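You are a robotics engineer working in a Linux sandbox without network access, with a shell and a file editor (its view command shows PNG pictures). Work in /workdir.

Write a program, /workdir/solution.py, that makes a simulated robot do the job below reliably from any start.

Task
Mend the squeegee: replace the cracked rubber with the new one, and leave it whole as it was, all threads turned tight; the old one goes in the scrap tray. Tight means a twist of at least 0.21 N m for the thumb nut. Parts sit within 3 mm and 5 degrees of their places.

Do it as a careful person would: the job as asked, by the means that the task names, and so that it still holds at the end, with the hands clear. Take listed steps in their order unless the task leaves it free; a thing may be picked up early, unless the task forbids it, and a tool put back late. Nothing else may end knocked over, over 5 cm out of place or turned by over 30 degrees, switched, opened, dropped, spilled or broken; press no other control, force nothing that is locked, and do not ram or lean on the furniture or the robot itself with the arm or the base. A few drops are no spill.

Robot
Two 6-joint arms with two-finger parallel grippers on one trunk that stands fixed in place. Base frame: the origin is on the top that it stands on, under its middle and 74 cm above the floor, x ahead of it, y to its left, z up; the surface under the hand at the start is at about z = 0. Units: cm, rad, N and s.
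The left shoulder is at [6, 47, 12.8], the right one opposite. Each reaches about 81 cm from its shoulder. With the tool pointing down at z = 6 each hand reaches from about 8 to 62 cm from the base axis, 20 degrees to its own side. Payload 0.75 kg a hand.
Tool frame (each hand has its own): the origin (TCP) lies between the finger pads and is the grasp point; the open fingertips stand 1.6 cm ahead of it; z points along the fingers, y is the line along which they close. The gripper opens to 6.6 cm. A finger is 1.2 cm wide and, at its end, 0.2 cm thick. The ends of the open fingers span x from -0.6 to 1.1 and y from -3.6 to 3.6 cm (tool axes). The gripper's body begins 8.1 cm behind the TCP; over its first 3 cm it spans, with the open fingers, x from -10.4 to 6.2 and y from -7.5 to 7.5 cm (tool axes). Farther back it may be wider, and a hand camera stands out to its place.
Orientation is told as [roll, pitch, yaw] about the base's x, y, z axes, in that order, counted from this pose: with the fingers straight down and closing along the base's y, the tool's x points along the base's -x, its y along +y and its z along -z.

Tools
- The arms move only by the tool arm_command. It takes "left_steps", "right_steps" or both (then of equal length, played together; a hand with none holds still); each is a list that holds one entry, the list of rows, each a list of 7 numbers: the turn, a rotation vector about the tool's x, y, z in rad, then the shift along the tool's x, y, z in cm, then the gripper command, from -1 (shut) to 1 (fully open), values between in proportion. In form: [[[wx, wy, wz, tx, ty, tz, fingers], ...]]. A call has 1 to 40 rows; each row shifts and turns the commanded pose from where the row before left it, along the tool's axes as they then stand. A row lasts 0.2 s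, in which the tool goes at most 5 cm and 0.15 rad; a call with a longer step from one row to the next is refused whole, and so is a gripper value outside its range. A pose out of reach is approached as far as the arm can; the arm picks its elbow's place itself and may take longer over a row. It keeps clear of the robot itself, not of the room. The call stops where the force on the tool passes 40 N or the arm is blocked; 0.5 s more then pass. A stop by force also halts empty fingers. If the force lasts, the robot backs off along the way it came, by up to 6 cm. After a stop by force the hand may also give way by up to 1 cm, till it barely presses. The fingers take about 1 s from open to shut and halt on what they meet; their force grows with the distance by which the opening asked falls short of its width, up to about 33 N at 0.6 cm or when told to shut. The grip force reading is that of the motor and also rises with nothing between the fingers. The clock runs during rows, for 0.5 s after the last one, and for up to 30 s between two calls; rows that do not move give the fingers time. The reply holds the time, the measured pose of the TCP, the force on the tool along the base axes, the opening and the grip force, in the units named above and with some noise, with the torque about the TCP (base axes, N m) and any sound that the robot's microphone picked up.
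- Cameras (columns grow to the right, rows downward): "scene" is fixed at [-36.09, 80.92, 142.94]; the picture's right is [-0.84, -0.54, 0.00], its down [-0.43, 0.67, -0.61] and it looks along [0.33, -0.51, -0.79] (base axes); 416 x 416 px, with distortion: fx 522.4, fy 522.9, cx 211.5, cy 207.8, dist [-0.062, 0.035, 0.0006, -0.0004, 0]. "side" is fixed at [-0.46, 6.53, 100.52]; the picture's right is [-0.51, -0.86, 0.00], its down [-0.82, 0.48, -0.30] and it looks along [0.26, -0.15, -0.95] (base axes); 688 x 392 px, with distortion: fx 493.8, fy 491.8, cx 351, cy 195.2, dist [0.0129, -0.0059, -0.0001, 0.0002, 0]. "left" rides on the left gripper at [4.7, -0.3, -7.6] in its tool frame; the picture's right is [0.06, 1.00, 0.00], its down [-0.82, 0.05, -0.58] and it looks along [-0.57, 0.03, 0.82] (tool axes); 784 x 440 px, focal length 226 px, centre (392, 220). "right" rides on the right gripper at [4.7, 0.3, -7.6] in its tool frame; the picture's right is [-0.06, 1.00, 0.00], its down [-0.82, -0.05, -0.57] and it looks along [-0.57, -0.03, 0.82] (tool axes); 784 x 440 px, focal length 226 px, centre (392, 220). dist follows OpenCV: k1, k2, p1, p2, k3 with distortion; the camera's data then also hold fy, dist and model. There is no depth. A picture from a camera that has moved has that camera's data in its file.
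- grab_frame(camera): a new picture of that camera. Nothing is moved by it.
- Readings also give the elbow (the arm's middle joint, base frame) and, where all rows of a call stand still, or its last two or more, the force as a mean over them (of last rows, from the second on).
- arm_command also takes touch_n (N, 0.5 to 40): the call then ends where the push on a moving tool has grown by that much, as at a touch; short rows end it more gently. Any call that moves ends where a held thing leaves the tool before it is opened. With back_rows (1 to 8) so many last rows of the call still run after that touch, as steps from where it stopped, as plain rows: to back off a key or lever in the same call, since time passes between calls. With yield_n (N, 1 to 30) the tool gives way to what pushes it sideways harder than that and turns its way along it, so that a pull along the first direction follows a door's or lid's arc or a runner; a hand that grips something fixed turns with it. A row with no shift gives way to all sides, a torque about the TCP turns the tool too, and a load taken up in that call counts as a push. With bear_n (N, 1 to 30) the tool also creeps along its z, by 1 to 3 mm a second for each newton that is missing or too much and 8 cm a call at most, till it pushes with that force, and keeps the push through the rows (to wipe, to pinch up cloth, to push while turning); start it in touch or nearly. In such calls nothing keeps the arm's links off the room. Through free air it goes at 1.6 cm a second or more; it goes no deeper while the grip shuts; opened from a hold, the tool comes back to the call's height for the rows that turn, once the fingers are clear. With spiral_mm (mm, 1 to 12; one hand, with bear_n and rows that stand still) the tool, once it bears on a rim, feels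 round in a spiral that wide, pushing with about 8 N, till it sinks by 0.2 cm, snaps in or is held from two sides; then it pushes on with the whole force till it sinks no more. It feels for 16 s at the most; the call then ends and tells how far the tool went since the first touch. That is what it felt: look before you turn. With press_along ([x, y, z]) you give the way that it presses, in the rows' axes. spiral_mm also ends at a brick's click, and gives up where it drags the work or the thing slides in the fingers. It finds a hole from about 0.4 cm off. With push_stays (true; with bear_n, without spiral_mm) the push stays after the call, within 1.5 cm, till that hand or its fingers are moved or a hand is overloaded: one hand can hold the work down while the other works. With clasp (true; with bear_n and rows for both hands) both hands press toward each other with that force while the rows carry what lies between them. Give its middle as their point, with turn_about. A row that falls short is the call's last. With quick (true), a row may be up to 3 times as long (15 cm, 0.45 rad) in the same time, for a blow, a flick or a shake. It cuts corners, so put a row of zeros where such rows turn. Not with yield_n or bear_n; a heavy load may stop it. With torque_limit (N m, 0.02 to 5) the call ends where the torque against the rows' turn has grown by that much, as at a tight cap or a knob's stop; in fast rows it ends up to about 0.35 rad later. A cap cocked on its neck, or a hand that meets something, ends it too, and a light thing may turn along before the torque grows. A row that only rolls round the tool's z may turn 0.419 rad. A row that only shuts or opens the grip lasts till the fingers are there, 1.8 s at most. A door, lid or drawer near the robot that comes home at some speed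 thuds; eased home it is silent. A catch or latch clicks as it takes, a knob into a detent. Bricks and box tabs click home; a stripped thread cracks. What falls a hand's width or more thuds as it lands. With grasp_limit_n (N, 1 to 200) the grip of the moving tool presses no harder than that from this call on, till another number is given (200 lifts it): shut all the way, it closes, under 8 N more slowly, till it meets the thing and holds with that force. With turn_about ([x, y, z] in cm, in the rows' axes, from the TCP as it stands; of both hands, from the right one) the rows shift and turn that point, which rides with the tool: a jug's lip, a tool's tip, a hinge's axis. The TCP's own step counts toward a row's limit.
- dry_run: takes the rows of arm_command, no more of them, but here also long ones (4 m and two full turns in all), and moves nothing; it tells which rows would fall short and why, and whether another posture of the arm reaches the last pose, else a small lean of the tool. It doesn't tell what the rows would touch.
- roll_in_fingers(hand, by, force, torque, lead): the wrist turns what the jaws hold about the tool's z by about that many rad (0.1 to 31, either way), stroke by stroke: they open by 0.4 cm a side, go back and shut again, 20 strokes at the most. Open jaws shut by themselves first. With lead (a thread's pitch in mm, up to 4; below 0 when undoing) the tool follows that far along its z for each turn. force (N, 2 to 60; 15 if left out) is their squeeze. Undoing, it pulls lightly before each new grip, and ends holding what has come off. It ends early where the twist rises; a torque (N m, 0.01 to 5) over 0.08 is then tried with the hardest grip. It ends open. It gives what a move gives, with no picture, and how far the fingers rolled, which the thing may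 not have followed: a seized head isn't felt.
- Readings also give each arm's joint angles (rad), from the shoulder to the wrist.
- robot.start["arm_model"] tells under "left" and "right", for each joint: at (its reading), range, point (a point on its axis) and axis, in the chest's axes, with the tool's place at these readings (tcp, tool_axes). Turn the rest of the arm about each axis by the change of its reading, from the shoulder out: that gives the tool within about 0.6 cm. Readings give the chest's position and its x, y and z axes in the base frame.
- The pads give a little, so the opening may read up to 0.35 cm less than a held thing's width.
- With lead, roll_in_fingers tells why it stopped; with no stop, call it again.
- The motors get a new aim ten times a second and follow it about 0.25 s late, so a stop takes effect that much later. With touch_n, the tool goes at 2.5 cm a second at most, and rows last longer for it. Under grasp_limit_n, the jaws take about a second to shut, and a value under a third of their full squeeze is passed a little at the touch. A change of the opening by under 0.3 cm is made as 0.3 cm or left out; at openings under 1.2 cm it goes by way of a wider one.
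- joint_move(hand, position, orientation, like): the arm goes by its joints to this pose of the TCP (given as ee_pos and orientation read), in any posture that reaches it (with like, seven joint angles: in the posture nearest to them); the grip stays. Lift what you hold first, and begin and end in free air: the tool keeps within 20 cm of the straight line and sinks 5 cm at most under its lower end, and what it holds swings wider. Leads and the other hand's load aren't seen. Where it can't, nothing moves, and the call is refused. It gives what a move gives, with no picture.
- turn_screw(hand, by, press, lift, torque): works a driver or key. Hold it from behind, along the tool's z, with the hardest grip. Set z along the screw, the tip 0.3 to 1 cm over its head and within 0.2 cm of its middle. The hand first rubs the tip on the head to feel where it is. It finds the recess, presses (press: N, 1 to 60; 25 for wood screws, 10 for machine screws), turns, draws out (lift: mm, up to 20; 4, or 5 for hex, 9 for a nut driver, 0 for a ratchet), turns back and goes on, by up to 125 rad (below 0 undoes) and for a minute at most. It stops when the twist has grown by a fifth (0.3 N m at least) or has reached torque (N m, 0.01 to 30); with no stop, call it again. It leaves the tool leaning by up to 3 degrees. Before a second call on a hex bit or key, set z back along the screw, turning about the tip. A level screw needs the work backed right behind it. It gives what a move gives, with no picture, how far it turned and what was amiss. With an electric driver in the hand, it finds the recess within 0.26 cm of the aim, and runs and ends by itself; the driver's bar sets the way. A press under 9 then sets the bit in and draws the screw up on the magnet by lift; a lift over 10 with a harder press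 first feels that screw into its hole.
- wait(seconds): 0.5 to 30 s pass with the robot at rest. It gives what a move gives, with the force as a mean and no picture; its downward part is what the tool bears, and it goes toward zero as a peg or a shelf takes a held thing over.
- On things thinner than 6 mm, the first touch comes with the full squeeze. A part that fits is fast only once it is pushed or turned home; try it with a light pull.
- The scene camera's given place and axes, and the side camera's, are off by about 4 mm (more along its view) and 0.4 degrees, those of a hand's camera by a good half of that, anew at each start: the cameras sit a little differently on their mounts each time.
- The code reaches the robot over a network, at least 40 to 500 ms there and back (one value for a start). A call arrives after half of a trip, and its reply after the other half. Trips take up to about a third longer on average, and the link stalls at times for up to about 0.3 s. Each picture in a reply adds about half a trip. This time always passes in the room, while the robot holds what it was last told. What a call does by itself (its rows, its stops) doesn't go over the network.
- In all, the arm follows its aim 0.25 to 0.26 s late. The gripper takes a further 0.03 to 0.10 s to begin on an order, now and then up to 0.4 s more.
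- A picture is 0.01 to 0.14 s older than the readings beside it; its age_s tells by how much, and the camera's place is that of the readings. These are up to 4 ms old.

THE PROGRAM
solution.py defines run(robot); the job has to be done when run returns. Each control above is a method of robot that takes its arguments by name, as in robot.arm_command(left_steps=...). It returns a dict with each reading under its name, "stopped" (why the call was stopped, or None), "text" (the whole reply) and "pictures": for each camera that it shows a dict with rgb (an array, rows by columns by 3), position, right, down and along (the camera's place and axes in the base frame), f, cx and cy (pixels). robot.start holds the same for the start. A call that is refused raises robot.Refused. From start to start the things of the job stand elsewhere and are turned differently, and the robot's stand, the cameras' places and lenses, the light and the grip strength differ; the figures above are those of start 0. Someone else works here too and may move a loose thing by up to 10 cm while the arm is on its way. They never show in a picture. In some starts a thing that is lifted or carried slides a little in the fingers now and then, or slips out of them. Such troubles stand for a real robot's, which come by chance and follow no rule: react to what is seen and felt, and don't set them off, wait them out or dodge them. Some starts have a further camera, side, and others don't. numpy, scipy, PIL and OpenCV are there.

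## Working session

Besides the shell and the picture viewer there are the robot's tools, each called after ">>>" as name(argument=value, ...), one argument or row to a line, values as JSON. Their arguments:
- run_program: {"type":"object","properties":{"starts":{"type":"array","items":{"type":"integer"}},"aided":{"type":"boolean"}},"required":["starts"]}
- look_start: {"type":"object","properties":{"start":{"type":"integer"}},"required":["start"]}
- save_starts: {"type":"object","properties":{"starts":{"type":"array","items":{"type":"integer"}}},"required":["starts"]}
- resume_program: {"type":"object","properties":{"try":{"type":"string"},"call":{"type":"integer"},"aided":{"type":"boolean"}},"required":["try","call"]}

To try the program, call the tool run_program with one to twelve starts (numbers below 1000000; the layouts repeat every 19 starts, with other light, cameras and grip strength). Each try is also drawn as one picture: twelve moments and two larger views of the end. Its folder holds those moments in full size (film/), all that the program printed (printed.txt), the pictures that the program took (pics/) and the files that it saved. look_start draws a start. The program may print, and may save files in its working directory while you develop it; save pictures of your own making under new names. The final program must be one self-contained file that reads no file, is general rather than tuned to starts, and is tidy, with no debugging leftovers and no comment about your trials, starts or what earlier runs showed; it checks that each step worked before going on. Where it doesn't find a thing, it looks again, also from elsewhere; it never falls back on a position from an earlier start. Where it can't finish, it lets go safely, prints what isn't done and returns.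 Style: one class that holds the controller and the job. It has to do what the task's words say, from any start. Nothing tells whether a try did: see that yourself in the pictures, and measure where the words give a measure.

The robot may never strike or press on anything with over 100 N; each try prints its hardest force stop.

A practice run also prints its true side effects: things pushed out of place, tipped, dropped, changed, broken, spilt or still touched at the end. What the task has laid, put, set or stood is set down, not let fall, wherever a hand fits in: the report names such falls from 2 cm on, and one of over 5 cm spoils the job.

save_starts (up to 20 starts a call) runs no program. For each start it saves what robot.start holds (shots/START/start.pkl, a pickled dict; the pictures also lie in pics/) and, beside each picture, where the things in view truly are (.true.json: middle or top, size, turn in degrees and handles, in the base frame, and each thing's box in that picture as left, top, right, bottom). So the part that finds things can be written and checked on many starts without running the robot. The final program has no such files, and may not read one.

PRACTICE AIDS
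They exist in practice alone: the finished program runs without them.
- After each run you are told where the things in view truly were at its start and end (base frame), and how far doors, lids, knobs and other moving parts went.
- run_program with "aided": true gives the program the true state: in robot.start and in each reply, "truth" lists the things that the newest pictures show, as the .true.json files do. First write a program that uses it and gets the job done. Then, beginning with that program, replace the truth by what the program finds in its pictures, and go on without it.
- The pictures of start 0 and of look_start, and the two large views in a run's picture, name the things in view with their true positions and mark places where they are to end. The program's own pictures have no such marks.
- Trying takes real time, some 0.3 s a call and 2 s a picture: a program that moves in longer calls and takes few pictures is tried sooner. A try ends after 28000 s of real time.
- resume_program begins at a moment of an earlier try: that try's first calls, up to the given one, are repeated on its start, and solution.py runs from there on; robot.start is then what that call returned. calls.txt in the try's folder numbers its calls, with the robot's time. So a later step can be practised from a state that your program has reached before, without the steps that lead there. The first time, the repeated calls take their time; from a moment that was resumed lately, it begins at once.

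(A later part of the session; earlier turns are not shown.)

```bash
cd /workdir && cat src/a_head.py src/b_geom.py src/c_shapes.py
```

```text
"""Mend the squeegee: swap its cracked rubber for the new one and turn the thumb nuts tight.

Lengths are in cm, angles in rad. Poses are 4x4 matrices. A part's frame lies in the middle of its
underside with x along its length; the handle's lies under the middle between its two studs.
"""
from itertools import combinations, product
from types import SimpleNamespace as Record

import cv2
import numpy as np
from scipy.spatial.transform import Rotation


# ---------------------------------------------------------------- poses

def frame(position=(0.0, 0.0, 0.0), rotation=np.eye(3)):
    pose = np.eye(4)
    pose[:3, :3], pose[:3, 3] = rotation, position
    return pose


def twist(step):
    """The pose for a shift (first three numbers) and a rotation vector (last three)."""
    return frame(step[:3], Rotation.from_rotvec(step[3:]).as_matrix())


def untwist(pose):
    return np.r_[pose[:3, 3], Rotation.from_matrix(pose[:3, :3]).as_rotvec()]


def flat(x=0.0, y=0.0, z=0.0, yaw=0.0):
    return twist(np.array([x, y, z, 0.0, 0.0, yaw]))


def inverse(pose):
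    return frame(-pose[:3, :3].T @ pose[:3, 3], pose[:3, :3].T)


def carry(pose, points):
    return np.asarray(points, float) @ pose[:3, :3].T + pose[:3, 3]


def yaw_of(pose):
    return np.arctan2(pose[1, 0], pose[0, 0])


def wrap(angle, period=2 * np.pi):
    return (angle + period / 2) % period - period / 2


def unit(vectors):
    return vectors / (np.linalg.norm(vectors, axis=-1, keepdims=True) + 1e-12)


# ---------------------------------------------------------------- the arm's chain

JOINTS = [0, 1, 3, 4, 5, 6]
POINTING_DOWN = np.diag([-1.0, 1.0, -1.0])


def make_chain(model, chest):
    return Record(at=np.array(model["at"])[JOINTS], range=np.array(model["range"])[JOINTS],
                  points=carry(chest, model["point"])[JOINTS],
                  axes=unit(np.array(model["axis"])[JOINTS] @ chest[:3, :3].T),
                  tool=chest @ frame(model["tcp"], Rotation.from_matrix(np.array(model["tool_axes"]).T).as_matrix()))


def forward(chain, angles):
    """The tool's pose at these joint angles, and how each joint shifts and turns it along its own axes."""
    pose, points, axes = np.eye(4), [], []
    turns = Rotation.from_rotvec(chain.axes * (angles - chain.at)[:, None]).as_matrix()
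    for point, axis, turn in zip(chain.points, chain.axes, turns):
        points.append(carry(pose, point))
        axes.append(pose[:3, :3] @ axis)
        pose = pose @ frame(point - turn @ point, turn)
    pose = pose @ chain.tool
    return pose, np.c_[np.cross(axes, pose[:3, 3] - points) @ pose[:3, :3], np.array(axes) @ pose[:3, :3]].T


def solve(chain, pose, angles):
    """Joint angles for a tool pose, starting from the given ones, and how far they fall short."""
    weight = np.array([1, 1, 1, 20, 20, 20.0])
    for _ in range(30):
        reached, slope = forward(chain, angles)
        miss, slope = untwist(inverse(reached) @ pose) * weight, slope * weight[:, None]
        if np.linalg.norm(miss) < 1e-3:
            break
        step = np.linalg.solve(slope.T @ slope + 0.5 * np.eye(6), slope.T @ miss)
        angles = angles + step / max(1.0, abs(step).max() / 0.4)
    return angles, np.linalg.norm(miss)


# ---------------------------------------------------------------- shapes of the parts

LENGTH = 18.0
STUD_X, STUD_RADIUS, STUD_TOP = 5.0, 0.3, 4.32
PLATE_TOP, PLATE_FRONT, RIDGE_FRONT, RIDGE_BACK, RIDGE_TOP, RIDGE_ROUND = 0.9, -1.55, 3.5, 8.05, 2.4, 0.45
RUBBER_WIDTH, RUBBER_THICK, RUBBER_HOLE_Y = 5.5, 0.9, 1.39
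STRIP_WIDTH, STRIP_THICK = 2.5, 0.8
NUT_RADIUS, NUT_HEIGHT, COLLAR_RADIUS, COLLAR_HEIGHT = 1.385, 1.5, 0.81, 0.5
BAR_HOLE, NUT_HOLE = 0.475, 0.41
PAD = 0.55  # from the fingertips to where their pads take a nut
TRAY_LENGTH, TRAY_WIDTH, TRAY_HEIGHT, TRAY_FLOOR = 23.0, 12.0, 2.5, 0.4
BOARD_WIDTH, BOARD_DEPTH, BOARD_HEIGHT, BOARD_LEAN = 42.0, 19.3, 26.5, 15.0
UP = np.array([0.0, 0.0, 1.0])

# Paints as stretches (from, to, width) in the plane of log(R/G) and log(B/G).
PAINTS = {
    "grey": ((0.02, -0.03), (-0.05, 0.04), 0.07),
    "green": ((-0.38, -0.22), (-1.40, -0.62), 0.12),
    "red": ((0.48, 0.00), (0.95, -0.25), 0.09),
    "brown": ((0.22, -0.17), (0.48, -0.45), 0.09),
    "brass": ((0.15, -0.62), (0.25, -1.30), 0.12),
    "blue": ((-0.16, 0.33), (-0.55, 0.68), 0.10),
}
PAINT_NAMES = list(PAINTS)


# An edge shows where it is an outline. Bright metal mirrors what is round it in its flanks, so of that
# only the lip of the top face counts, as of a hole.
OUTLINE, LIP, HOLE = range(3)


def rim(points, along, face, other, paint, radius=0.0, kind=OUTLINE):
    """Samples of an edge between two faces; a rounded edge lies `radius` outside them."""
    count = len(points)
    return dict(point=points, along=np.broadcast_to(along, (count, 3)), face=np.broadcast_to(face, (count, 3)),
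                other=np.broadcast_to(other, (count, 3)), radius=np.full(count, radius),
                paint=np.full(count, PAINT_NAMES.index(paint)), kind=np.full(count, kind),
                lengthwise=np.full(count, np.array_equal(along, (1, 0, 0))))


def block(low, high, paint, radius=0.0, kind=OUTLINE):
    """A box with its edges."""
    low, high, axes = np.array(low, float), np.array(high, float), np.eye(3)
    ends, rims = (low + radius, high - radius), []
    for a, b, c in ((0, 2, 1), (1, 2, 0), (2, 0, 1))[:3 if kind == OUTLINE else 2]:
        span = ends[1][a] - ends[0][a]
        steps = np.linspace(0.15, span - 0.15, max(2, int(span / 0.3)))
        for i in (0, 1):
            for j in (0, 1):
                corner = axes[a] * ends[0][a] + axes[b] * ends[i][b] + axes[c] * ends[j][c]
                rims.append(rim(corner + steps[:, None] * axes[a], axes[a],
                                axes[b] * (2 * i - 1), axes[c] * (2 * j - 1), paint, radius, kind))
    shave = radius * 0.3
    return Record(normals=np.r_[axes, -axes], offsets=np.r_[high, -low] - shave, paint=paint, rims=rims, hollow=False)


def circle(count):
    angles = np.arange(count) * 2 * np.pi / count
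    return np.c_[np.cos(angles), np.sin(angles), np.zeros(count)]


def peg(x, y, radius, bottom, top, paint, count):
    """An upright metal cylinder with the lips of its ends and its two flanks."""
    out, sides = circle(count), circle(12)
    axis = np.c_[np.full(6, x), np.full(6, y), np.linspace(bottom + 0.2, top - 0.15, 6)]
    rims = [rim(out * radius + (x, y, z), np.cross(UP, out), face, out, paint, kind=LIP) for z, face in ((top, UP), (bottom, -UP))]
    rims += [rim(axis, way, np.zeros(3), np.zeros(3), paint, radius) for way in (UP, -UP)]
    return Record(normals=np.r_[sides, [UP, -UP]], paint=paint, rims=rims, hollow=False,
                  offsets=np.r_[sides @ (x, y, 0.0) + radius, top, -bottom])


def shape(solids, holes, box, top):
    """Solids, the round holes (x, y, radius) through them and their footprint, with all edge samples in one table.

    `tips` tells how high the fingertips stand to grip it, `lie` how it is tipped, `steady` whether it stays so.
    """
    out, paint = circle(20), solids[0].paint
    rims = [edge for solid in solids for edge in solid.rims]
    rims += [rim(out * radius + (x, y, z), np.cross(UP, out), face, -out, paint, kind=HOLE)
             for x, y, radius in holes for z, face in ((top, UP), (0.0, -UP))]
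    return Record(solids=solids, box=box, width=box[3] - box[2], top=top, middle=top / 2, paint=paint, round=False,
                  tips=0.17, tipped=0, lie=np.eye(4), steady=True,
                  edges={key: np.concatenate([edge[key] for edge in rims]) for key in rims[0]})


def bar(width, thick, hole_y, paint, kind=OUTLINE):
    return shape([block((-LENGTH / 2, -width / 2, 0), (LENGTH / 2, width / 2, thick), paint, kind=kind)],
                 [(x, hole_y, BAR_HOLE) for x in (-STUD_X, STUD_X)], (-LENGTH / 2, LENGTH / 2, -width / 2, width / 2), thick)


def rubber(paint, width=RUBBER_WIDTH):
    """A rubber, which a grip squashes to a lesser width. The red one's worn lip makes no true outline."""
    made = bar(width, RUBBER_THICK, RUBBER_HOLE_Y * width / RUBBER_WIDTH, paint)
    worn = made.edges["lengthwise"] & (made.edges["point"][:, 1] < 0) & (made.edges["point"][:, 2] > 0) & (paint == "red")
    made.edges = {key: column[~worn] for key, column in made.edges.items()}
    return made


def thumb_nut():
    """A thumb nut that stands on its collar."""
    made = shape([peg(0, 0, NUT_RADIUS, COLLAR_HEIGHT, NUT_HEIGHT, "brass", 48), peg(0, 0, COLLAR_RADIUS, 0, COLLAR_HEIGHT, "brass", 24)],
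                 [(0, 0, NUT_HOLE)], (-NUT_RADIUS, NUT_RADIUS) * 2, NUT_HEIGHT)
    made.round, made.middle = True, (COLLAR_HEIGHT + NUT_HEIGHT) / 2
    made.tips = made.middle - PAD
    return made


def toppled(form, degrees):
    """A nut tipped about its y or a bar rolled about its length, in a level frame under its middle."""
    if degrees == 0:
        return form
    turn = twist(np.radians(degrees) * np.eye(6)[4 if form.round else 3]) @ frame((0, 0, -form.middle))
    points = carry(turn, form.edges["point"])
    (x0, y0, z0), (x1, y1, _) = points.min(0), points.max(0)
    lie = frame((0, 0, -z0)) @ turn
    solids = [Record(**{**vars(solid), "normals": solid.normals @ lie[:3, :3].T, "offsets": solid.offsets - solid.normals @ inverse(lie)[:3, 3]})
              for solid in form.solids]
    edges = {**form.edges, **{key: form.edges[key] @ lie[:3, :3].T for key in ("along", "face", "other")}, "point": points - (0, 0, z0)}
    flanks = {**edges, "face": edges["other"], "other": edges["face"]}  # a metal flank that is turned up shows its lips, too
    edges = {key: np.r_[edges[key], flanks[key][edges["lengthwise"] & (edges["kind"] == LIP)]] for key in edges}
    return Record(**{**vars(form), "solids": solids, "edges": edges, "lie": lie, "tipped": degrees, "box": (x0, x1, y0, y1), "width": y1 - y0,
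                     "round": form.round and degrees == 180, "steady": form.round and degrees % 90 == 0,
                     "tips": max(-z0 - PAD, 0.25) if form.round else form.tips})


def levelled(form, pose):
    """The toppled form, and its pose, for an upright form that lies at this pose.

    What tilt the hand can follow stays with the pose: a small one, and some more of a leaning rubber's.
    """
    if form.round:
        degrees, steady = np.degrees(np.arccos(pose[2, 2])), (0, 90, 180)
        pose = pose @ flat(yaw=np.arctan2(-pose[2, 1], -pose[2, 0]))
    else:
        degrees, steady = np.degrees(np.arctan2(pose[2, 1], pose[2, 2])), (0,)
    if form.width == RUBBER_WIDTH and abs(degrees) < 60:
        form = toppled(form, degrees - np.clip(degrees, -25, 25))
    else:
        form = toppled(form, next((angle for angle in steady if abs(angle - degrees) < 18), degrees))
    return form, pose @ inverse(form.lie)


def tray():
    """A tub that narrows toward its floor, so that only its rim makes an outline."""
    x, y = TRAY_LENGTH / 2, TRAY_WIDTH / 2
    tub = block((-x, -y, 0), (x, y, TRAY_HEIGHT), "blue", 0.2)
    tub.rims, tub.hollow = block((-x, -y, TRAY_HEIGHT - 0.4), (x, y, TRAY_HEIGHT), "blue", 0.2).rims, True
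    return shape([tub], [], (-x, x, -y, y), TRAY_HEIGHT - 0.5)


def board_rim(inset, count=9):
    """Points round the leaflet's leaning board, that far inside its edge; its frame lies under its front edge."""
    steps, ends = np.meshgrid(np.linspace(-1, 1, count), (-1.0, 1.0))
    slope = np.array([0.0, BOARD_LEAN, BOARD_HEIGHT]) / 2
    across, up = np.r_[steps, ends].reshape(-1, 1), np.r_[ends, steps].reshape(-1, 1)
    return across * (BOARD_WIDTH / 2 - inset, 0, 0) + slope + up * (slope - inset * unit(slope))


def make_shapes():
    plate = block((-LENGTH / 2, PLATE_FRONT, 0), (LENGTH / 2, RIDGE_BACK - 0.3, PLATE_TOP), "brown")
    ridge = block((-LENGTH / 2, RIDGE_FRONT, 0), (LENGTH / 2, RIDGE_BACK, RIDGE_TOP), "brown", RIDGE_ROUND)
    studs = [peg(x, 0, STUD_RADIUS, PLATE_TOP, STUD_TOP, "grey", 16) for x in (-STUD_X, STUD_X)]
    return {
        "handle": shape([plate, ridge, *studs], [], (-LENGTH / 2, LENGTH / 2, PLATE_FRONT, RIDGE_BACK), RIDGE_TOP),
        "old": rubber("red"),
        "new": rubber("green"),
        "strip": bar(STRIP_WIDTH, STRIP_THICK, 0.0, "grey", LIP),
        "nut0": thumb_nut(),
        "nut1": thumb_nut(),
        "tray": tray(),
    }
```

```bash
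cd /workdir && cat src/d_vision.py
```

```text
# ---------------------------------------------------------------- pictures

# Outline of a finger, y counted from its pad: along the back, across the tip, along the far side.
FINGER = np.array([[1.382, 1.608, -1.5], [0.778, 0.024, 1.723], [-0.207, -0.007, 1.627], [-1.919, 0.474, -3.0]])
KNUCKLE = np.array([[2.80, 0.3, -4.85], [2.80, 9.0, -4.85], [0.0, 9.0, -6.0], [-2.5, 0.5, -4.5]])


def camera_pose(picture):
    axes = np.column_stack([picture["right"], picture["down"], picture["along"]])
    return frame(picture["position"], Rotation.from_matrix(axes).as_matrix())


def project(view, points):
    """Pixels of points given in the camera's frame."""
    x, y = (points[..., :2] / np.maximum(points[..., 2:], 0.05)).transpose(-1, *range(points.ndim - 1))
    k1, k2, p1, p2, k3 = view.dist
    r2 = np.minimum(x * x + y * y, 1.5)
    scale = 1 + r2 * (k1 + r2 * (k2 + r2 * k3))
    return np.stack([view.fx * (x * scale + 2 * p1 * x * y + p2 * (r2 + 2 * x * x)) + view.cx,
                     view.fy * (y * scale + 2 * p2 * x * y + p1 * (r2 + 2 * y * y)) + view.cy], -1)


def sample(image, pixels):
    """The image at any array of pixels; zero outside it."""
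    grid = pixels.reshape(-1, pixels.shape[-2], 2).astype(np.float32)
    values = cv2.remap(image, grid[..., 0], grid[..., 1], cv2.INTER_LINEAR) if grid.size else np.zeros(0)
    return values.reshape(pixels.shape[:-1] + image.shape[2:])


def make_view(picture, pose):
    """A picture with its lens and, for each paint, how likely each pixel is to show it."""
    rgb = picture["rgb"].astype(np.float32)
    view = Record(rgb=cv2.GaussianBlur(rgb, (0, 0), 0.6), clear=np.ones(rgb.shape[:2], np.float32),
                  fx=picture["f"], fy=picture.get("fy", picture["f"]), cx=picture["cx"] - 0.5, cy=picture["cy"] - 0.5,
                  dist=picture.get("dist", np.zeros(5)), pose=pose)
    logs = np.log(cv2.GaussianBlur(rgb, (0, 0), 0.8) + 8)
    chroma = logs[..., [0, 2]] - logs[..., 1:2]
    top = np.stack(np.meshgrid(np.arange(0.0, 60), np.arange(-50.0, 50), [0.0]), -1)[:, :, 0]
    on_top = project(view, carry(inverse(view.pose), top))
    tints = sample(chroma, on_top)[sample(view.rgb, on_top).mean(-1) > 70]
    tints = tints[np.linalg.norm(tints, axis=-1) < 0.25]
    if len(tints) > 20:
        chroma -= np.median(tints, axis=0)
    likely = []
    for start, end, width in PAINTS.values():
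        start, span = np.float32(start), np.float32(end) - np.float32(start)
        share = np.clip((chroma - start) @ span / (span @ span), 0, 1)
        likely.append(np.exp(-((chroma - start - share[..., None] * span) ** 2).sum(-1) / (2 * width ** 2)))
    view.paint = np.array(likely) / (np.sum(likely, axis=0) + np.float32(0.01))
    view.light = logs.mean(-1)
    return view


def finger_points(points, gap, side):
    return (points + (0, gap / 2, 0)) * (1, side, 1)


def mask_fingers(view, mount, gap):
    """Mark what the hand's own fingers hide."""
    wedge = np.array([FINGER[1] + 2 * (FINGER[0] - FINGER[1]), FINGER[1], FINGER[2], KNUCKLE[3]])
    for side in (1, -1):
        for outline in (wedge, KNUCKLE):
            pixels = project(view, carry(inverse(mount), finger_points(outline, gap, side)))
            cv2.fillPoly(view.clear, [pixels.round().astype(np.int32)], 0.0)
    view.clear[int(view.clear.shape[0] * 0.85):] = 0
    view.clear = cv2.erode(view.clear, np.ones((3, 3), np.uint8))


def blanked(view, outlines):
    """A copy of a view in which whatever lies within each of these sets of points counts as hidden."""
    view = Record(**{**vars(view), "clear": view.clear.copy()})
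    for points in outlines:
        local = carry(inverse(view.pose), points)
        if local[:, 2].max() > 2:
            cv2.fillConvexPoly(view.clear, cv2.convexHull(project(view, local[local[:, 2] > 2]).astype(np.int32)), 0.0)
    return view


def peak(strength, score, steps):
    """Per row: the step of best score, refined by the strength round it, and that score."""
    rows = np.arange(len(score))[:, None]
    best = np.clip(score.argmax(1), 3, len(steps) - 4)[:, None] + np.arange(-3, 4)
    weight = np.maximum(strength[rows, best], 0) ** 2 + 1e-9
    return (weight * steps[best]).sum(1) / weight.sum(1), score.max(1)


def fit_mount(view, gap, mount):
    """Where the camera really sits on the hand, from the fingers' outlines."""
    spread, offset = np.array([0.25] * 3 + [0.004] * 3), np.zeros(6)
    lines = [(finger_points(FINGER[i] + np.linspace(*span)[:, None] * (FINGER[i + 1] - FINGER[i]), gap, side), side)
             for side in (1, -1) for i, span in enumerate(((0.1, 0.97, 25), (0.2, 0.8, 8), (0.03, 0.9, 25)))]

    def pixels(step):
        back = inverse(frame(mount[:3, 3] + step[:3], mount[:3, :3] @ twist(step)[:3, :3]))
        return [project(view, carry(back, points)) for points, _ in lines]

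    for reach in (24, 16, 8, 4, 3):
        steps, targets, normals, good = np.arange(-reach, reach + 0.1, 0.5), [], [], []
        for (_, side), at in zip(lines, pixels(offset)):
            normal = unit(at[-1] - at[0])[::-1] * (-side, side)
            bright = sample(view.rgb, at[:, None] + steps[:, None] * normal).mean(-1)
            rise = np.gradient(bright, axis=1)
            shift, score = peak(rise, rise / (bright + 20) * (bright < 170), steps)
            targets.append(at + shift[:, None] * normal)
            normals.append(np.broadcast_to(normal, at.shape))
            good.append(score > 0.04)
        targets, normals, good = map(np.concatenate, (targets, normals, good))

        def misses(step):
            return ((targets - np.concatenate(pixels(step))) * normals).sum(1)

        for scale in (reach / 2, reach / 4, reach / 8, reach / 8):
            miss = misses(offset)
            slope = np.column_stack([(miss - misses(offset + 1e-5 * axis)) / 1e-5 for axis in np.eye(6)])
            weight = good / (1 + (miss / scale) ** 2) ** 2 / 0.4 ** 2
            offset = offset + np.linalg.solve(slope.T @ (slope * weight[:, None]) + np.diag(spread ** -2),
                                              slope.T @ (weight * miss) - offset / spread ** 2)
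    return frame(mount[:3, 3] + offset[:3], mount[:3, :3] @ twist(offset)[:3, :3])


# ---------------------------------------------------------------- fitting shapes to a picture

def lineage(bodies, name):
    return [] if name is None else [name] + lineage(bodies, bodies[name].parent)


def placed(bodies, name):
    """A body's pose in the base frame."""
    body = bodies[name]
    return body.pose if body.parent is None else placed(bodies, body.parent) @ body.pose


def cast(seen, rays):
    """Depth and paint of the first solid on each ray from the camera; the bare top counts as grey."""
    depth, paint = np.full(len(rays), np.inf), np.zeros(len(rays), int)
    for solids, pose in seen:
        origin, local = inverse(pose)[:3, 3], rays @ pose[:3, :3]
        for solid in solids:
            rate = local @ solid.normals.T
            reach = (solid.offsets - solid.normals @ origin) / np.where(abs(rate) < 1e-9, 1e-9, rate)
            enter, leave = np.where(rate < 0, reach, 0).max(1), np.where(rate >= 0, reach, np.inf).min(1)
            surface = leave if solid.hollow else enter
            hit = (enter < leave) & (surface < depth)
            depth[hit], paint[hit] = surface[hit], PAINT_NAMES.index(solid.paint)
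    return depth, paint


def outline(view, bodies):
    """The edge samples that the camera should see, in its frame, with the paints inside and outside."""
    back = inverse(placed(bodies, "camera"))
    poses = {name: back @ placed(bodies, name) for name, body in bodies.items() if body.shape}
    tables = []
    for name, pose in poses.items():
        edges = bodies[name].shape.edges
        point = carry(pose, edges["point"])
        along, face, other = (edges[key] @ pose[:3, :3].T for key in ("along", "face", "other"))
        facing, flank, lip = (face * point).sum(1), ~edges["face"].any(1), edges["kind"] != OUTLINE
        out = unit(np.cross(along, point))
        out *= np.where(flank | ((out * np.where(lip[:, None], other, face + other)).sum(1) > 0), 1, -1)[:, None]
        keep = np.where(lip, facing < 0, flank | (facing * (other * point).sum(1) < 0)) & (point[:, 2] > 2)
        tables.append((np.full(keep.sum(), name), (point + out * edges["radius"][:, None])[keep], along[keep],
                       out[keep], edges["paint"][keep], edges["kind"][keep], edges["lengthwise"][keep]))
    owner, point, along, out, inside, kind, lengthwise = (np.concatenate(column) for column in zip(*tables))
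    pixel = project(view, point)
    normal = unit(project(view, point + 0.01 * along) - pixel)[:, ::-1] * (1, -1)
    normal *= np.sign(((project(view, point + 0.01 * out) - pixel) * normal).sum(1))[:, None]
    solids, step = [(bodies[name].shape.solids, pose) for name, pose in poses.items()], out * point[:, 2:] / view.fx
    distance = np.linalg.norm(point, axis=1)
    near, inner = cast(solids, unit(point - 1.5 * step))
    far, outside = cast(solids, unit(point + 1.5 * step))
    keep = (np.minimum(near, far) > distance - np.where(kind == OUTLINE, 0.9, 0.4)) & (inner == inside)
    keep &= (kind != OUTLINE) | (outside != inside)
    keep &= sample(view.clear, pixel[:, None] + np.array([[-2.5], [0.0], [2.5]]) * normal[:, None]).min(1) > 0.99
    return Record(owner=owner[keep], point=point[keep], pixel=pixel[keep], normal=normal[keep],
                  inside=inside[keep], outside=outside[keep], hole=kind[keep] == HOLE, lengthwise=lengthwise[keep])


def find_edges(view, edges, reach):
    """How far along its normal each expected edge lies in the picture, and how clearly it shows."""
    steps = np.arange(-reach - 3, reach + 3.1, 0.5)
    pixels = edges.pixel[:, None] + steps[:, None] * edges.normal[:, None]
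    paints, rows = np.array([sample(paint, pixels) for paint in view.paint]), np.arange(len(pixels))
    kernel = np.float32([[1, 1, 1, 1, 0, 0, 0, -1, -1, -1, -1]]) / 4
    colours = sample(view.rgb, pixels)
    darker, fading, falling = (cv2.filter2D(profile, -1, kernel, borderType=cv2.BORDER_REPLICATE) for profile in
                               (np.log(colours + 8), paints[edges.inside, rows], paints[edges.outside, rows]))
    within = np.roll(paints[edges.inside, rows], 4, axis=1)
    change = np.where((edges.inside == edges.outside)[:, None], np.minimum(2 * abs(darker).max(-1), 0.7) * within,
                      (fading - falling) / 2)
    change = np.where(edges.hole[:, None], np.maximum(np.minimum(1.5 * abs(darker.mean(-1)), 1), fading), change)
    strength = np.linalg.norm(np.gradient(colours, axis=1), axis=-1)
    clear = cv2.erode(sample(view.clear, pixels), np.ones((1, 7), np.uint8)) > 0.99
    score = change * strength / (strength + 8) * clear * (abs(steps) <= reach) * (1 - 0.4 * (steps / reach) ** 2)
    return peak(strength, score, steps)


def fit_scene(view, bodies, free, doubt):
    """Move the free bodies, whose joint covariance is `doubt`, till their outlines meet the picture's edges.

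    `free` holds their expected poses. Gives the bodies, their steps from there, the covariance left and the edge samples.
    """
    stiffness = np.linalg.inv(doubt)

    def steps():
        return np.concatenate([untwist(inverse(pose) @ bodies[name].pose) for name, pose in free.items()])

    for reach in (14, 12, 8, 5, 3, 2, 2):
        edges = outline(view, bodies)
        if len(edges.point) == 0:
            return None
        shift, score = find_edges(view, edges, reach)
        pull = np.column_stack([((project(view, edges.point + 1e-4 * axis) - edges.pixel) * edges.normal).sum(1) / 1e-4
                                for axis in np.eye(3)])
        back, slopes = inverse(placed(bodies, "camera")), []
        for name in free:
            pose = back @ placed(bodies, name)
            riders = [owner for owner in bodies if name in lineage(bodies, owner)]
            sign = np.isin(edges.owner, riders).astype(float) - ("camera" in riders)
            lever = np.cross(edges.point - pose[:3, 3], pull)
            slopes.append(sign[:, None] * np.c_[pull @ pose[:3, :3], lever @ pose[:3, :3]])
        slope = np.hstack(slopes)
        trust, step = np.clip(score * 3 - 0.2, 0, 1) / 0.7 ** 2, np.zeros(len(doubt))
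        for scale in np.geomspace(reach, max(0.8, reach / 4), 5):
            weight = trust / (1 + ((shift - slope @ step) / scale) ** 2) ** 2 / max(1.0, scale) ** 2
            firmness = slope.T @ (slope * weight[:, None]) + stiffness
            step = np.linalg.solve(firmness, slope.T @ (weight * shift) - stiffness @ steps())
        for name, part in zip(free, step.reshape(-1, 6)):
            bodies[name].pose = bodies[name].pose @ twist(part)
    edges.met = (trust > 0.3) & (abs(shift - slope @ step) < 1.2)
    return Record(bodies=bodies, steps=steps(), doubt=np.linalg.inv(firmness), edges=edges)


def agreement(fit, name):
    """The share of the expected edges of a part, with all on it, that were met.

    Of a loose part, the edges along it and those across it count apart, and the least share is given.
    So does the hole of a nut on the top, which tells the way up.
    """
    if fit is None or placed(fit.bodies, name)[2, 3] < -0.3:
        return 0.0
    own = np.isin(fit.edges.owner, [each for each in fit.bodies if name in lineage(fit.bodies, each)])
    body = fit.bodies[name]
    groups = [own] if body.parent == "handle" else [own & fit.edges.lengthwise, own & ~fit.edges.lengthwise]
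    if body.parent is None and body.shape.round:
        groups.append(own & fit.edges.hole)
    return min([fit.edges.met[group].mean() for group in groups if group.sum() >= 15], default=0.0) * (own.sum() >= 20)


def support(fit, name):
    """How much speaks for one fit of a part among others: its agreement, weighted by the number of edges met."""
    return agreement(fit, name) * np.sqrt(fit.edges.met.sum()) if fit else 0.0


# ---------------------------------------------------------------- searching the top

CELL = 0.5
CELLS = np.stack(np.meshgrid(np.arange(-15, 80, CELL), np.arange(-75, 75, CELL), indexing="ij"), -1)


def from_above(view, image, height, cells):
    """A layer of a view as it lies at that height over these cells of the top; zero where they are hidden."""
    local = carry(inverse(view.pose), np.dstack([cells, np.full(cells.shape[:2], height)]))
    ahead = local[..., 2] > 0.3 * np.linalg.norm(local, axis=-1)
    return sample((image * view.clear).astype(np.float32), project(view, local)) * ahead


def evidence_for(view, paint):
    """For each pixel, how much it speaks for (+) or against (-) a paint."""
    return (2 * view.paint[PAINT_NAMES.index(paint)] - 1) * (view.light > 3.5)


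def window_round(allowed, margin):
    return tuple(slice(max(used.min() - margin, 0), used.max() + margin + 1) for used in np.nonzero(allowed))


def in_range(view):
    """The cells that a camera sees steeply enough."""
    return np.linalg.norm(CELLS - view.pose[:2, 3], axis=-1) < 1.8 * view.pose[2, 3]


def usual_light(view):
    """How bright the bare top is."""
    light, grey = (from_above(view, layer, 0.0, CELLS) for layer in (view.light, evidence_for(view, "grey")))
    return np.median(light[(grey > 0) & (light > 4) & (np.linalg.norm(CELLS - (25, 0), axis=-1) < 35)])


def not_bare(view):
    """The cells that show neither the bare top nor something as dark as the robot."""
    light, grey = (from_above(view, layer, 0.0, CELLS) for layer in (view.light, evidence_for(view, "grey")))
    return (grey < -0.2) & (light > usual_light(view) - 0.6) & in_range(view)


def search_board(views):
    """The pose at which the rim of the leaflet's board is brighter than what lies round it, and its score."""
    layers = [(view, cv2.dilate(view.light, np.ones((3, 3), np.uint8)), usual_light(view)) for view in views]
    best = (np.array([48.0, 0.0, -np.pi / 2]), 0.0)
    for span, step, inset in (((24, 42, 0.7), (1.5, 1.5, 0.07), 1.6), ((3, 3, 0.1), (0.5, 0.5, 0.02), 0.8)):
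        xs, ys, yaws = (np.arange(mid - far, mid + far + 0.01, near) for mid, far, near in zip(best[0], span, step))
        places, best = np.stack(np.meshgrid(xs, ys, [0.0]), -1).reshape(-1, 1, 3), (best[0], 0.0)
        for yaw in yaws:
            score = 0.0
            for view, paper, usual in layers:
                inside, outside = (sample(image, project(view, carry(inverse(view.pose), places + carry(flat(yaw=yaw), rim))))
                                   for image, rim in ((paper, board_rim(inset)), (view.light, board_rim(-inset))))
                score = score + np.clip(inside - np.maximum(outside, usual - 0.1), 0, 0.25).mean(1) * 4 / len(views)
            if score.max() > best[1]:
                best = (np.r_[places[score.argmax(), 0, :2], yaw], score.max())
    return flat(*best[0][:2], yaw=best[0][2]), best[1]


def search(view, patches, allowed):
    """The flat pose, in an allowed cell, at which the patches (paint, height, x0, x1, y0, y1) best explain the view.

    Also gives its score, 1 at best. A patch counts for its paint inside it and against that paint round it.
    """
    half = int((np.abs([patch[2:] for patch in patches]).max() * 1.35 + 2) / CELL)
    x, y = np.meshgrid(*[np.arange(-half, half + 1) * CELL] * 2, indexing="ij")
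    cells, allowed = (grid[window_round(allowed, half)] for grid in (CELLS, allowed))
    maps = [from_above(view, evidence_for(view, paint), height, cells) for paint, height, *_ in patches]
    best = (None, -np.inf)
    symmetric = len(patches) == 1 and sum(patches[0][4:]) == 0
    for yaw in np.arange(45 if symmetric else 90) * np.pi / 45:
        u, v = x * np.cos(yaw) + y * np.sin(yaw), y * np.cos(yaw) - x * np.sin(yaw)
        score, area = 0.0, 0.0
        for evidence, (_, _, x0, x1, y0, y1) in zip(maps, patches):
            outside = np.maximum(np.maximum(x0 - u, u - x1), np.maximum(y0 - v, v - y1))
            inner = np.clip(0.5 - outside / CELL, 0, 1).astype(np.float32)
            border = ((outside > 0.6) & (outside < 2.0)).astype(np.float32)
            score = (score + cv2.filter2D(np.where(evidence > 0, evidence, 0.5 * evidence), -1, inner)
                     - cv2.filter2D(np.maximum(evidence, 0), -1, border))
            area += inner.sum()
        score = np.where(allowed, score / area, -np.inf)
        cell = np.unravel_index(score.argmax(), score.shape)
        if score[cell] > best[1]:
            best = (flat(*cells[cell], yaw=yaw), score[cell])
    return best


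def search_holes(view, height, allowed):
    """Like `search`, for a bar as grey as the top: the best pair of dark spots as far apart as the studs."""
    cells, allowed = (cv2.resize(grid[window_round(allowed, 12)].astype(np.float32), None, fx=4, fy=4) for grid in (CELLS, allowed))
    light, grey = (from_above(view, layer, height, cells) for layer in (view.light, view.paint[PAINT_NAMES.index("grey")]))
    ring = cv2.circle(np.zeros((15, 15), np.uint8), (7, 7), 7, 1)
    depth = np.where((cv2.erode(grey, ring) > 0.3) & (light > 2), cv2.erode(light, ring) - cv2.blur(light, (3, 3)), 0)
    spots = np.argwhere((depth > 0.12) & (depth == cv2.dilate(depth, np.ones((9, 9), np.uint8))))
    best = (None, -np.inf)
    for pair in combinations(spots, 2):
        rows, columns = np.transpose(pair)
        first, second = cells[rows, columns]
        score = min(*depth[rows, columns], 0.6) - (np.linalg.norm(second - first) - 2 * STUD_X) ** 2 / 3
        if score > best[1] and allowed[rows.sum() // 2, columns.sum() // 2] > 0.5:
            best = (flat(*(first + second) / 2, yaw=np.arctan2(*(second - first)[::-1])), score)
    return best


def in_solid(form, points):
    """Which points lie within a shape's solids, or within the walls of a hollow one."""
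    return np.any([(points @ solid.normals.T < solid.offsets).all(1) & (not solid.hollow or box_distance(points, form.box) > -1.0)
                   for solid in form.solids], axis=0)


def box_distance(points, box):
    """How far points lie outside (+) or inside (-) the box (x0, x1, y0, y1), seen from above."""
    x, y = (np.maximum(box[2 * i] - points[..., i], points[..., i] - box[2 * i + 1]) for i in (0, 1))
    return np.hypot(np.maximum(x, 0), np.maximum(y, 0)) + np.minimum(np.maximum(x, y), 0)
```

```bash
cd /workdir && sed -n 1,300p src/e_job.py
```

```text
# ---------------------------------------------------------------- the controller and the job

HANDS = {"left": -1, "right": 1}
NUTS = ("nut0", "nut1")
SHAPES = make_shapes()
TIPPINGS = {**dict.fromkeys(NUTS, (180, 90, 45, 135)), **dict.fromkeys(("old", "new", "strip"), (35, -35, 75, -75))}
FORMS = {name: [toppled(form, degrees) for degrees in (0, *TIPPINGS.get(name, ()))] for name, form in SHAPES.items()}
LABELS = {"handle": "squeegee", "old": "cracked rubber", "new": "new rubber", "strip": "clamp strip",
          "nut0": "first thumb nut", "nut1": "second thumb nut", "tray": "scrap tray"}
CLAMP_TOP = PLATE_TOP + RUBBER_THICK + STRIP_THICK
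SEATS = {"old": flat(0, -RUBBER_HOLE_Y, PLATE_TOP), "new": flat(0, -RUBBER_HOLE_Y, PLATE_TOP),
         "strip": flat(0, 0, PLATE_TOP + RUBBER_THICK),
         "nut0": flat(-STUD_X, 0, CLAMP_TOP), "nut1": flat(STUD_X, 0, CLAMP_TOP)}
RUBBER_FRONT = -RUBBER_HOLE_Y - RUBBER_WIDTH / 2
GROOVE_Y = (RUBBER_FRONT + RUBBER_WIDTH + RIDGE_FRONT) / 2
PITCH, THREAD_TOP, TIGHT = 0.125, 3.32, 0.21

FULL_GAP, TIP, WRIST = 6.6, 1.72, 20.0
# Fingers, knuckles and body of a hand: boxes with x along its heading, and their heights over the tool's origin.
HAND = [((-1.5, 1.5, -4.0, 4.0), -TIP), ((-2.4, 2.4, -7.0, 7.0), 3.3), ((-6.2, 10.4, -3.5, 3.5), 8.1)]
# Where a finger passes as it shuts, at its tip and higher up, y counted from the side of the part.
SWEPT = np.r_[list(product(np.linspace(-0.7, 0.9, 5), (0.3, 0.65, 1.0), [TIP - 0.1])),
              list(product(np.linspace(-1.2, 1.2, 7), np.linspace(0.3, 1.6, 4), [TIP - 2.0]))]
LEANING = twist(np.array([0, 0, TIP - PAD, 0, 0.7, 0])) @ frame((0, 0, PAD - TIP))  # the grip that tips a nut
PUSH = 5.0  # how far a wedged bar is pushed along
ARM_SPAN, ROLL_RANGE = 59.7, 2.85
EASY, ENOUGH = 4.0, 1.5  # margins of reach
TURNS = np.arange(12) * np.pi / 6
TRAVEL_HEIGHT, HOVER_HEIGHT, LOOKOUT_HEIGHT = 8.7, 13.0, 30.0
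POSTS, TAPER = [(0.0, 0.0, 5.5), (6.0, 47.0, 13.0), (6.0, -47.0, 13.0)], 0.35  # the robot's own, as cones: x, y, radius
LOOKOUTS = [(x, side * y) for x, y in ((22.0, 16.0), (42.0, 26.0), (12.0, 26.0)) for side in (1, -1)]
WORKSPACE = box_distance(CELLS, (-5, 68, -65, 65)) < 0
PLAY = np.array([0.003, 0.019, 0.010, 0.004, 0.0055, 0.005])  # lag of each joint behind its aim, from friction

# Standard deviations. An arm's error is six joint offsets, a shift of its foot and a small pose at the tool.
ARM_ERROR = np.r_[[0.04] * 6, 0.8, 0.8, 0.4, [0.0] * 6]
ARM_DRIFT = np.r_[[0.0007] * 6, [0.01] * 3]
ARM_REST = np.r_[[0.05] * 3, [0.003] * 3]
LYING = np.array([1.0, 1.0, 0.005, 0.001, 0.001, 0.08])
SEATED = np.array([0.06, 0.06, 0.02, 0.003, 0.003, 0.01])
THREADED = np.array([0.01, 0.01, 0.2, 0.002, 0.002, 0.002])
GRIPPED = np.array([0.2, 0.1, 0.4, 0.015, 0.04, 0.015])
ASKEW = np.array([1.0, 1.0, 0.8, 0.15, 0.15, 0.08])
WEDGED = np.array([1.0, 0.5, 0.03, 0.2, 0.003, 0.01])
AGREED = 0.35  # the share of a part's edges that has to be met


class Trouble(Exception):
    """A step didn't work out."""


def downward(position, yaw):
    """The pose of a tool that points down, with its camera on the side away from `yaw`."""
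    return flat(*position, yaw) @ frame(rotation=POINTING_DOWN)


def heading(tool):
    return yaw_of(tool) + np.pi


def raised(pose, height):
    return frame((0, 0, height)) @ pose


def shortfall(margin, wanted, needed):
    """A cost that grows gently as a margin falls below what is wanted, and steeply below what is needed."""
    return np.maximum(wanted - margin, 0) ** 2 + 100 * np.maximum(needed - margin, 0)


def seen_from(x, y, yaw, point):
    """A point of the top in the frames that lie at x, y and are turned by yaw."""
    cos, sin = np.cos(yaw), np.sin(yaw)
    return np.stack([(point[0] - x) * cos + (point[1] - y) * sin, (point[1] - y) * cos - (point[0] - x) * sin], -1)


def board_gap(board, box, x, y, z, yaw):
    """The room between the leaflet's leaning board and a box whose underside lies at this pose."""
    above = (-BOARD_WIDTH / 2, BOARD_WIDTH / 2, BOARD_LEAN * min(z / BOARD_HEIGHT, 1.0), BOARD_LEAN + 1)
    cos, sin = np.cos(yaw), np.sin(yaw)
    gaps = [box_distance(seen_from(*board[:2, 3], yaw_of(board), (x + u * cos - v * sin, y + u * sin + v * cos)), above)
            for u, v in product(box[:2], box[2:])]
    gaps += [box_distance(seen_from(x, y, yaw, carry(board, (u, v, 0))), box) for u, v in product(above[:2], above[2:])]
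    return np.min(gaps, axis=0) + 10 * max(z - BOARD_HEIGHT, 0)


class Mender:
    def __init__(self, robot):
        self.robot, start = robot, robot.start
        chest = frame(start["chest position"], np.array(start["chest axes"]).T)
        self.bodies, self.arms, self.slots, size = {}, {}, {}, 0
        for name, length in [(hand, len(ARM_ERROR)) for hand in HANDS] + [(part, 6) for part in SHAPES]:
            self.slots[name], size = slice(size, size + length), size + length
        self.doubt = np.zeros((size, size))
        for name, side in HANDS.items():
            chain, picture = make_chain(start["arm_model"][name], chest), start["pictures"][name]
            mount = fit_mount(make_view(picture, camera_pose(picture)), start[name + "_finger_gap"],
                              inverse(chain.tool) @ camera_pose(picture))
            self.arms[name] = Record(name=name, side=side, chain=chain, shoulder=chain.points[1], mount=mount,
                                     error=np.zeros(len(ARM_ERROR)), grip=1.0, aim=chain.at, play=PLAY, drags=[], knows=set(),
                                     lag_doubt=np.array([np.diag([play, play / 3]) ** 2 for play in PLAY]))
            self.bodies[name] = Record(shape=None, pose=chain.tool, parent=None)
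            self.forget(self.slots[name], ARM_ERROR)
        self.read(start)
        self.fixed_cameras = [camera for camera, picture in start["pictures"].items()
                              if camera == "scene" or camera == "side" and -picture["along"][2] > 0.55]
        self.board, self.failed_grips, self.vain_looks = None, [], 0
        self.missing, self.seen, self.fallen = ["tray", "new", "handle"], set(), set()
        self.tightenings, self.unchecked = dict.fromkeys(NUTS, 0), ["handle", "tray"]
        for name in self.missing:
            self.assume(name, None, np.eye(4))
        for name in ("old", "strip", *NUTS):
            self.assume(name, "handle", SEATS[name])

    # ------------------------------------------------------------ what is known

    def forget(self, slot, spread):
        self.doubt[slot, :], self.doubt[:, slot] = 0.0, 0.0
        self.doubt[slot, slot] = np.diag(np.square(spread))

    def assume(self, name, parent, pose):
        """Note a part at this pose on its parent: a hand, the handle, the tray, or None for the top."""
        spread = {None: LYING, "tray": LYING, "handle": THREADED if name in NUTS else SEATED}.get(parent, GRIPPED)
        form = self.bodies[name].shape if name in self.bodies and self.tipped(name) else SHAPES[name]
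        self.bodies[name] = Record(shape=form, pose=pose, rest=pose, parent=parent, spread=spread)
        self.forget(self.slots[name], spread)

    def hand_over(self, name, parent):
        """Note that a part, where it is, now belongs to this hand or tray."""
        self.assume(name, parent, inverse(self.where(parent)) @ self.where(name))

    def lose(self, name):
        """Note that a part has got away, so that it has to be found and picked up."""
        pose, self.bodies[name].shape = self.where(name), SHAPES[name]
        self.assume(name, None, flat(*pose[:2, 3], yaw=yaw_of(pose)))
        self.missing.append(name)
        self.seen.add(name)
        self.fallen.add(name)

    def loosen(self, name, share):
        """Allow for a part having shifted by that share of its spread."""
        slot = self.slots[name]
        self.doubt[slot, slot] += np.diag((share * self.bodies[name].spread) ** 2)

    def where(self, name):
        return placed(self.bodies, name)

    def on(self, name):
        return self.bodies[name].parent

    def tipped(self, name):
        return self.bodies[name].shape.tipped

    def root(self, name):
        return lineage(self.bodies, name)[-1]

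    def held_by(self, arm):
        return next((name for name in SHAPES if self.on(name) == arm.name), None)

    def footprint(self, name):
        covered = name == "handle" and "handle" in (self.on("old"), self.on("new"))
        return (-LENGTH / 2, LENGTH / 2, RUBBER_FRONT, RIDGE_BACK) if covered else SHAPES[name].box

    def read(self, reply):
        """Take in a reply's readings; the finely read position sharpens the coarsely read joint angles."""
        for name, arm in self.arms.items():
            angles = np.array(reply[name + "_joint angles"])[JOINTS]
            pose, slope = forward(arm.chain, angles)
            arm.angles = angles + np.linalg.pinv(slope[:3]) @ carry(inverse(pose), reply[name + "_ee_pos"])
            arm.gap, arm.twist = reply[name + "_finger_gap"], reply[name + "_ft_torque"][2]
            self.bodies[name].pose = self.tool_at(arm, arm.angles)
        return reply

    # ------------------------------------------------------------ what an arm can reach

    @staticmethod
    def tool_at(arm, angles):
        return frame(arm.error[6:9]) @ forward(arm.chain, angles + arm.error[:6])[0] @ twist(arm.error[9:])

    @staticmethod
    def bearing(arm, x, y):
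        return np.arctan2(y - arm.shoulder[1], x - arm.shoulder[0])

    def angles_for(self, arm, pose, guess=None):
        """Joint readings that put the tool truly at this pose, or None if it is out of reach."""
        if guess is None:
            bearing = self.bearing(arm, *pose[:2, 3])
            guess = np.array([arm.side * bearing, 0.2, 1.6, 0.0, 1.4, arm.side * wrap(bearing - heading(pose))])
        angles, short = solve(arm.chain, frame(-arm.error[6:9]) @ pose @ inverse(twist(arm.error[9:])), guess)
        angles = angles - arm.error[:6]
        inside = (angles > arm.chain.range[:, 0] + 0.04) & (angles < arm.chain.range[:, 1] - 0.04)
        return angles if short < 0.01 and inside.all() else None

    def clearance(self, arm, x, y, z, yaw):
        """The room that a hand and its load have from the robot's own posts and, with a margin, from the leaflet."""
        boxes, gaps, name = list(HAND), [], self.held_by(arm)
        if name:
            behind, _, below = self.bodies[name].pose[:3, 3]
            boxes.append((np.subtract(SHAPES[name].box, (behind, behind, 0, 0)), -below))
        for box, height in boxes:
            gaps += [box_distance(seen_from(x, y, yaw, place), box) - radius + TAPER * (z + height) for *place, radius in POSTS]
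            if self.board is not None:
                gaps.append(board_gap(self.board, box, x, y, z + height, yaw) - 2.0)
        return np.min(gaps, axis=0)

    def ease(self, arm, x, y, z, yaw):
        """The least margin, in cm, that the arm has with its tool pointing down there."""
        stretch = np.hypot(np.hypot(x - arm.shoulder[0], y - arm.shoulder[1]), z + WRIST - arm.shoulder[2])
        roll = abs(wrap(self.bearing(arm, x, y) - yaw))
        return np.minimum(np.minimum(ARM_SPAN - stretch, 20 * (ROLL_RANGE - roll)), self.clearance(arm, x, y, z, yaw))

    def ease_at(self, arm, tool):
        return self.ease(arm, *tool[:3, 3], heading(tool))

    def near(self, arm, tool):
        """The pose nearest to this one that is within the arm's reach and clear of the posts and the leaflet."""
        place, z, shoulder = tool[:2, 3], tool[2, 3], arm.shoulder[:2]
        limit = np.sqrt((ARM_SPAN - 1) ** 2 - (z + WRIST - arm.shoulder[2]) ** 2)
        for _ in range(4):
            gaps = self.clearance(arm, *(place + [(0, 0), (0.1, 0), (0, 0.1)]).T, z, heading(tool))
            place = place - min(gaps[0], 0) * unit(gaps[1:] - gaps[0])
            place = shoulder + (place - shoulder) * min(1, limit / np.linalg.norm(place - shoulder))
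        roll = wrap(self.bearing(arm, *place) - heading(tool))
        return frame((*place, z), flat(yaw=roll - np.clip(roll, -ROLL_RANGE, ROLL_RANGE))[:3, :3] @ tool[:3, :3])

    # ------------------------------------------------------------ moving

    def play_rows(self, arm, rows, aim, **options):
        """Play rows (turn, shift) that lead the arm's aim to these angles. Gives why it was stopped, or None."""
        rows = [[*map(float, row), arm.grip] for row in rows]
        for first in range(0, len(rows), 40):
            reply = self.read(self.robot.arm_command(**{arm.name + "_steps": [rows[first:first + 40]]}, **options))
            if reply["stopped"] or "bear_n" in options:
                self.halted(arm)
                return reply["stopped"]
        arm.aim = aim
        if abs(aim - arm.angles).max() > 0.12:
            self.halted(arm)
        return None

    @staticmethod
    def halted(arm):
        """An arm that is stopped, or kept off the robot itself, aims at where it has got to."""
        arm.aim = arm.angles
        arm.lag_doubt[:, 0, :], arm.lag_doubt[:, :, 0] = 0.0, 0.0
        arm.lag_doubt[:, 0, 0] = arm.play ** 2

    def send(self, arm, aims, **options):
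        """Lead the arm's aim through these joint angles."""
        poses, rows = [forward(arm.chain, angles)[0] for angles in [arm.aim, *aims]], []
        for before, after in zip(poses, poses[1:]):
            whole = untwist(inverse(before) @ after)
            count = int(max(np.linalg.norm(whole[:3]) / 4.9, np.linalg.norm(whole[3:]) / 0.148)) + 1
            rows += [np.r_[whole[3:], whole[:3] @ twist(whole * i / count)[:3, :3]] / count for i in range(count)]
        return self.play_rows(arm, rows, aims[-1], **options)

    def roll_to(self, arm, roll, pace=0.41, **options):
        """Roll the wrist to this angle; a larger one is clockwise as seen from above."""
        angle = roll - arm.side * arm.aim[5]
        count = int(abs(angle) / pace) + 1
        aim = np.r_[arm.aim[:5], arm.side * roll]
        return self.play_rows(arm, [(0, 0, angle / count, 0, 0, 0)] * count, aim, **options)

    def move(self, arm, pose, pace=4.0, detour=False, touching=False):
        """Go straight to a pose, each joint's aim running ahead by its friction lag and easing off at the end."""
        goal, here = self.angles_for(arm, pose), self.where(arm.name)
        if goal is None:
            raise Trouble(f"a place is out of the {arm.name} arm's reach")
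        length = np.linalg.norm(pose[:3, 3] - here[:3, 3])
        count = int(max(length / pace, abs(goal - arm.angles).max() / 0.14)) + 1
        path = [arm.angles]
        for share in np.arange(1, count) / count:
            between = arm.angles + share * (goal - arm.angles)
            straight = frame(here[:3, 3] + share * (pose[:3, 3] - here[:3, 3]), self.tool_at(arm, between)[:3, :3])
            angles = self.angles_for(arm, self.near(arm, straight) if detour else straight, between)
            path.append(between if angles is None else angles)
        path = np.array(path + [goal])
        changes = np.diff(path, axis=0)
        ways = np.sign(changes) * (abs(changes) * count > 3e-4)
        aims = [path[0] + ways[0] * arm.play, *(path[1:] + ways * arm.play)]
        stopped = self.send(arm, aims + aims[-1:] * 2 + [goal])
        if stopped:
            raise Trouble(f"the {arm.name} arm was stopped ({stopped})")
        if touching:
            return
        if np.linalg.norm(pose[:3, 3] - self.where(arm.name)[:3, 3]) > min(1.3 + 0.3 * length, 4.0):
            self.halted(arm)
            raise Trouble(f"the {arm.name} arm fell short of its aim")
        self.learn_lag(arm, goal, ways[-1], changes[-1])

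    @staticmethod
    def learn_lag(arm, goal, ways, speeds):
        """Update each joint's aim and lag from how far it ended from its goal."""
        arm.lag_doubt += np.diag([1.0, 0.5]) * ((0.02 * PLAY + 0.03 * abs(speeds)) ** 2)[:, None, None]
        lens = np.c_[abs(ways), -ways]
        shared = np.einsum("jab,jb->ja", arm.lag_doubt, lens)
        gain = shared / ((shared * lens).sum(1) + (0.0006 + 0.05 * abs(speeds)) ** 2)[:, None]
        change = gain * (arm.angles - goal)[:, None]
        arm.lag_doubt -= gain[:, :, None] * shared[:, None, :]
```

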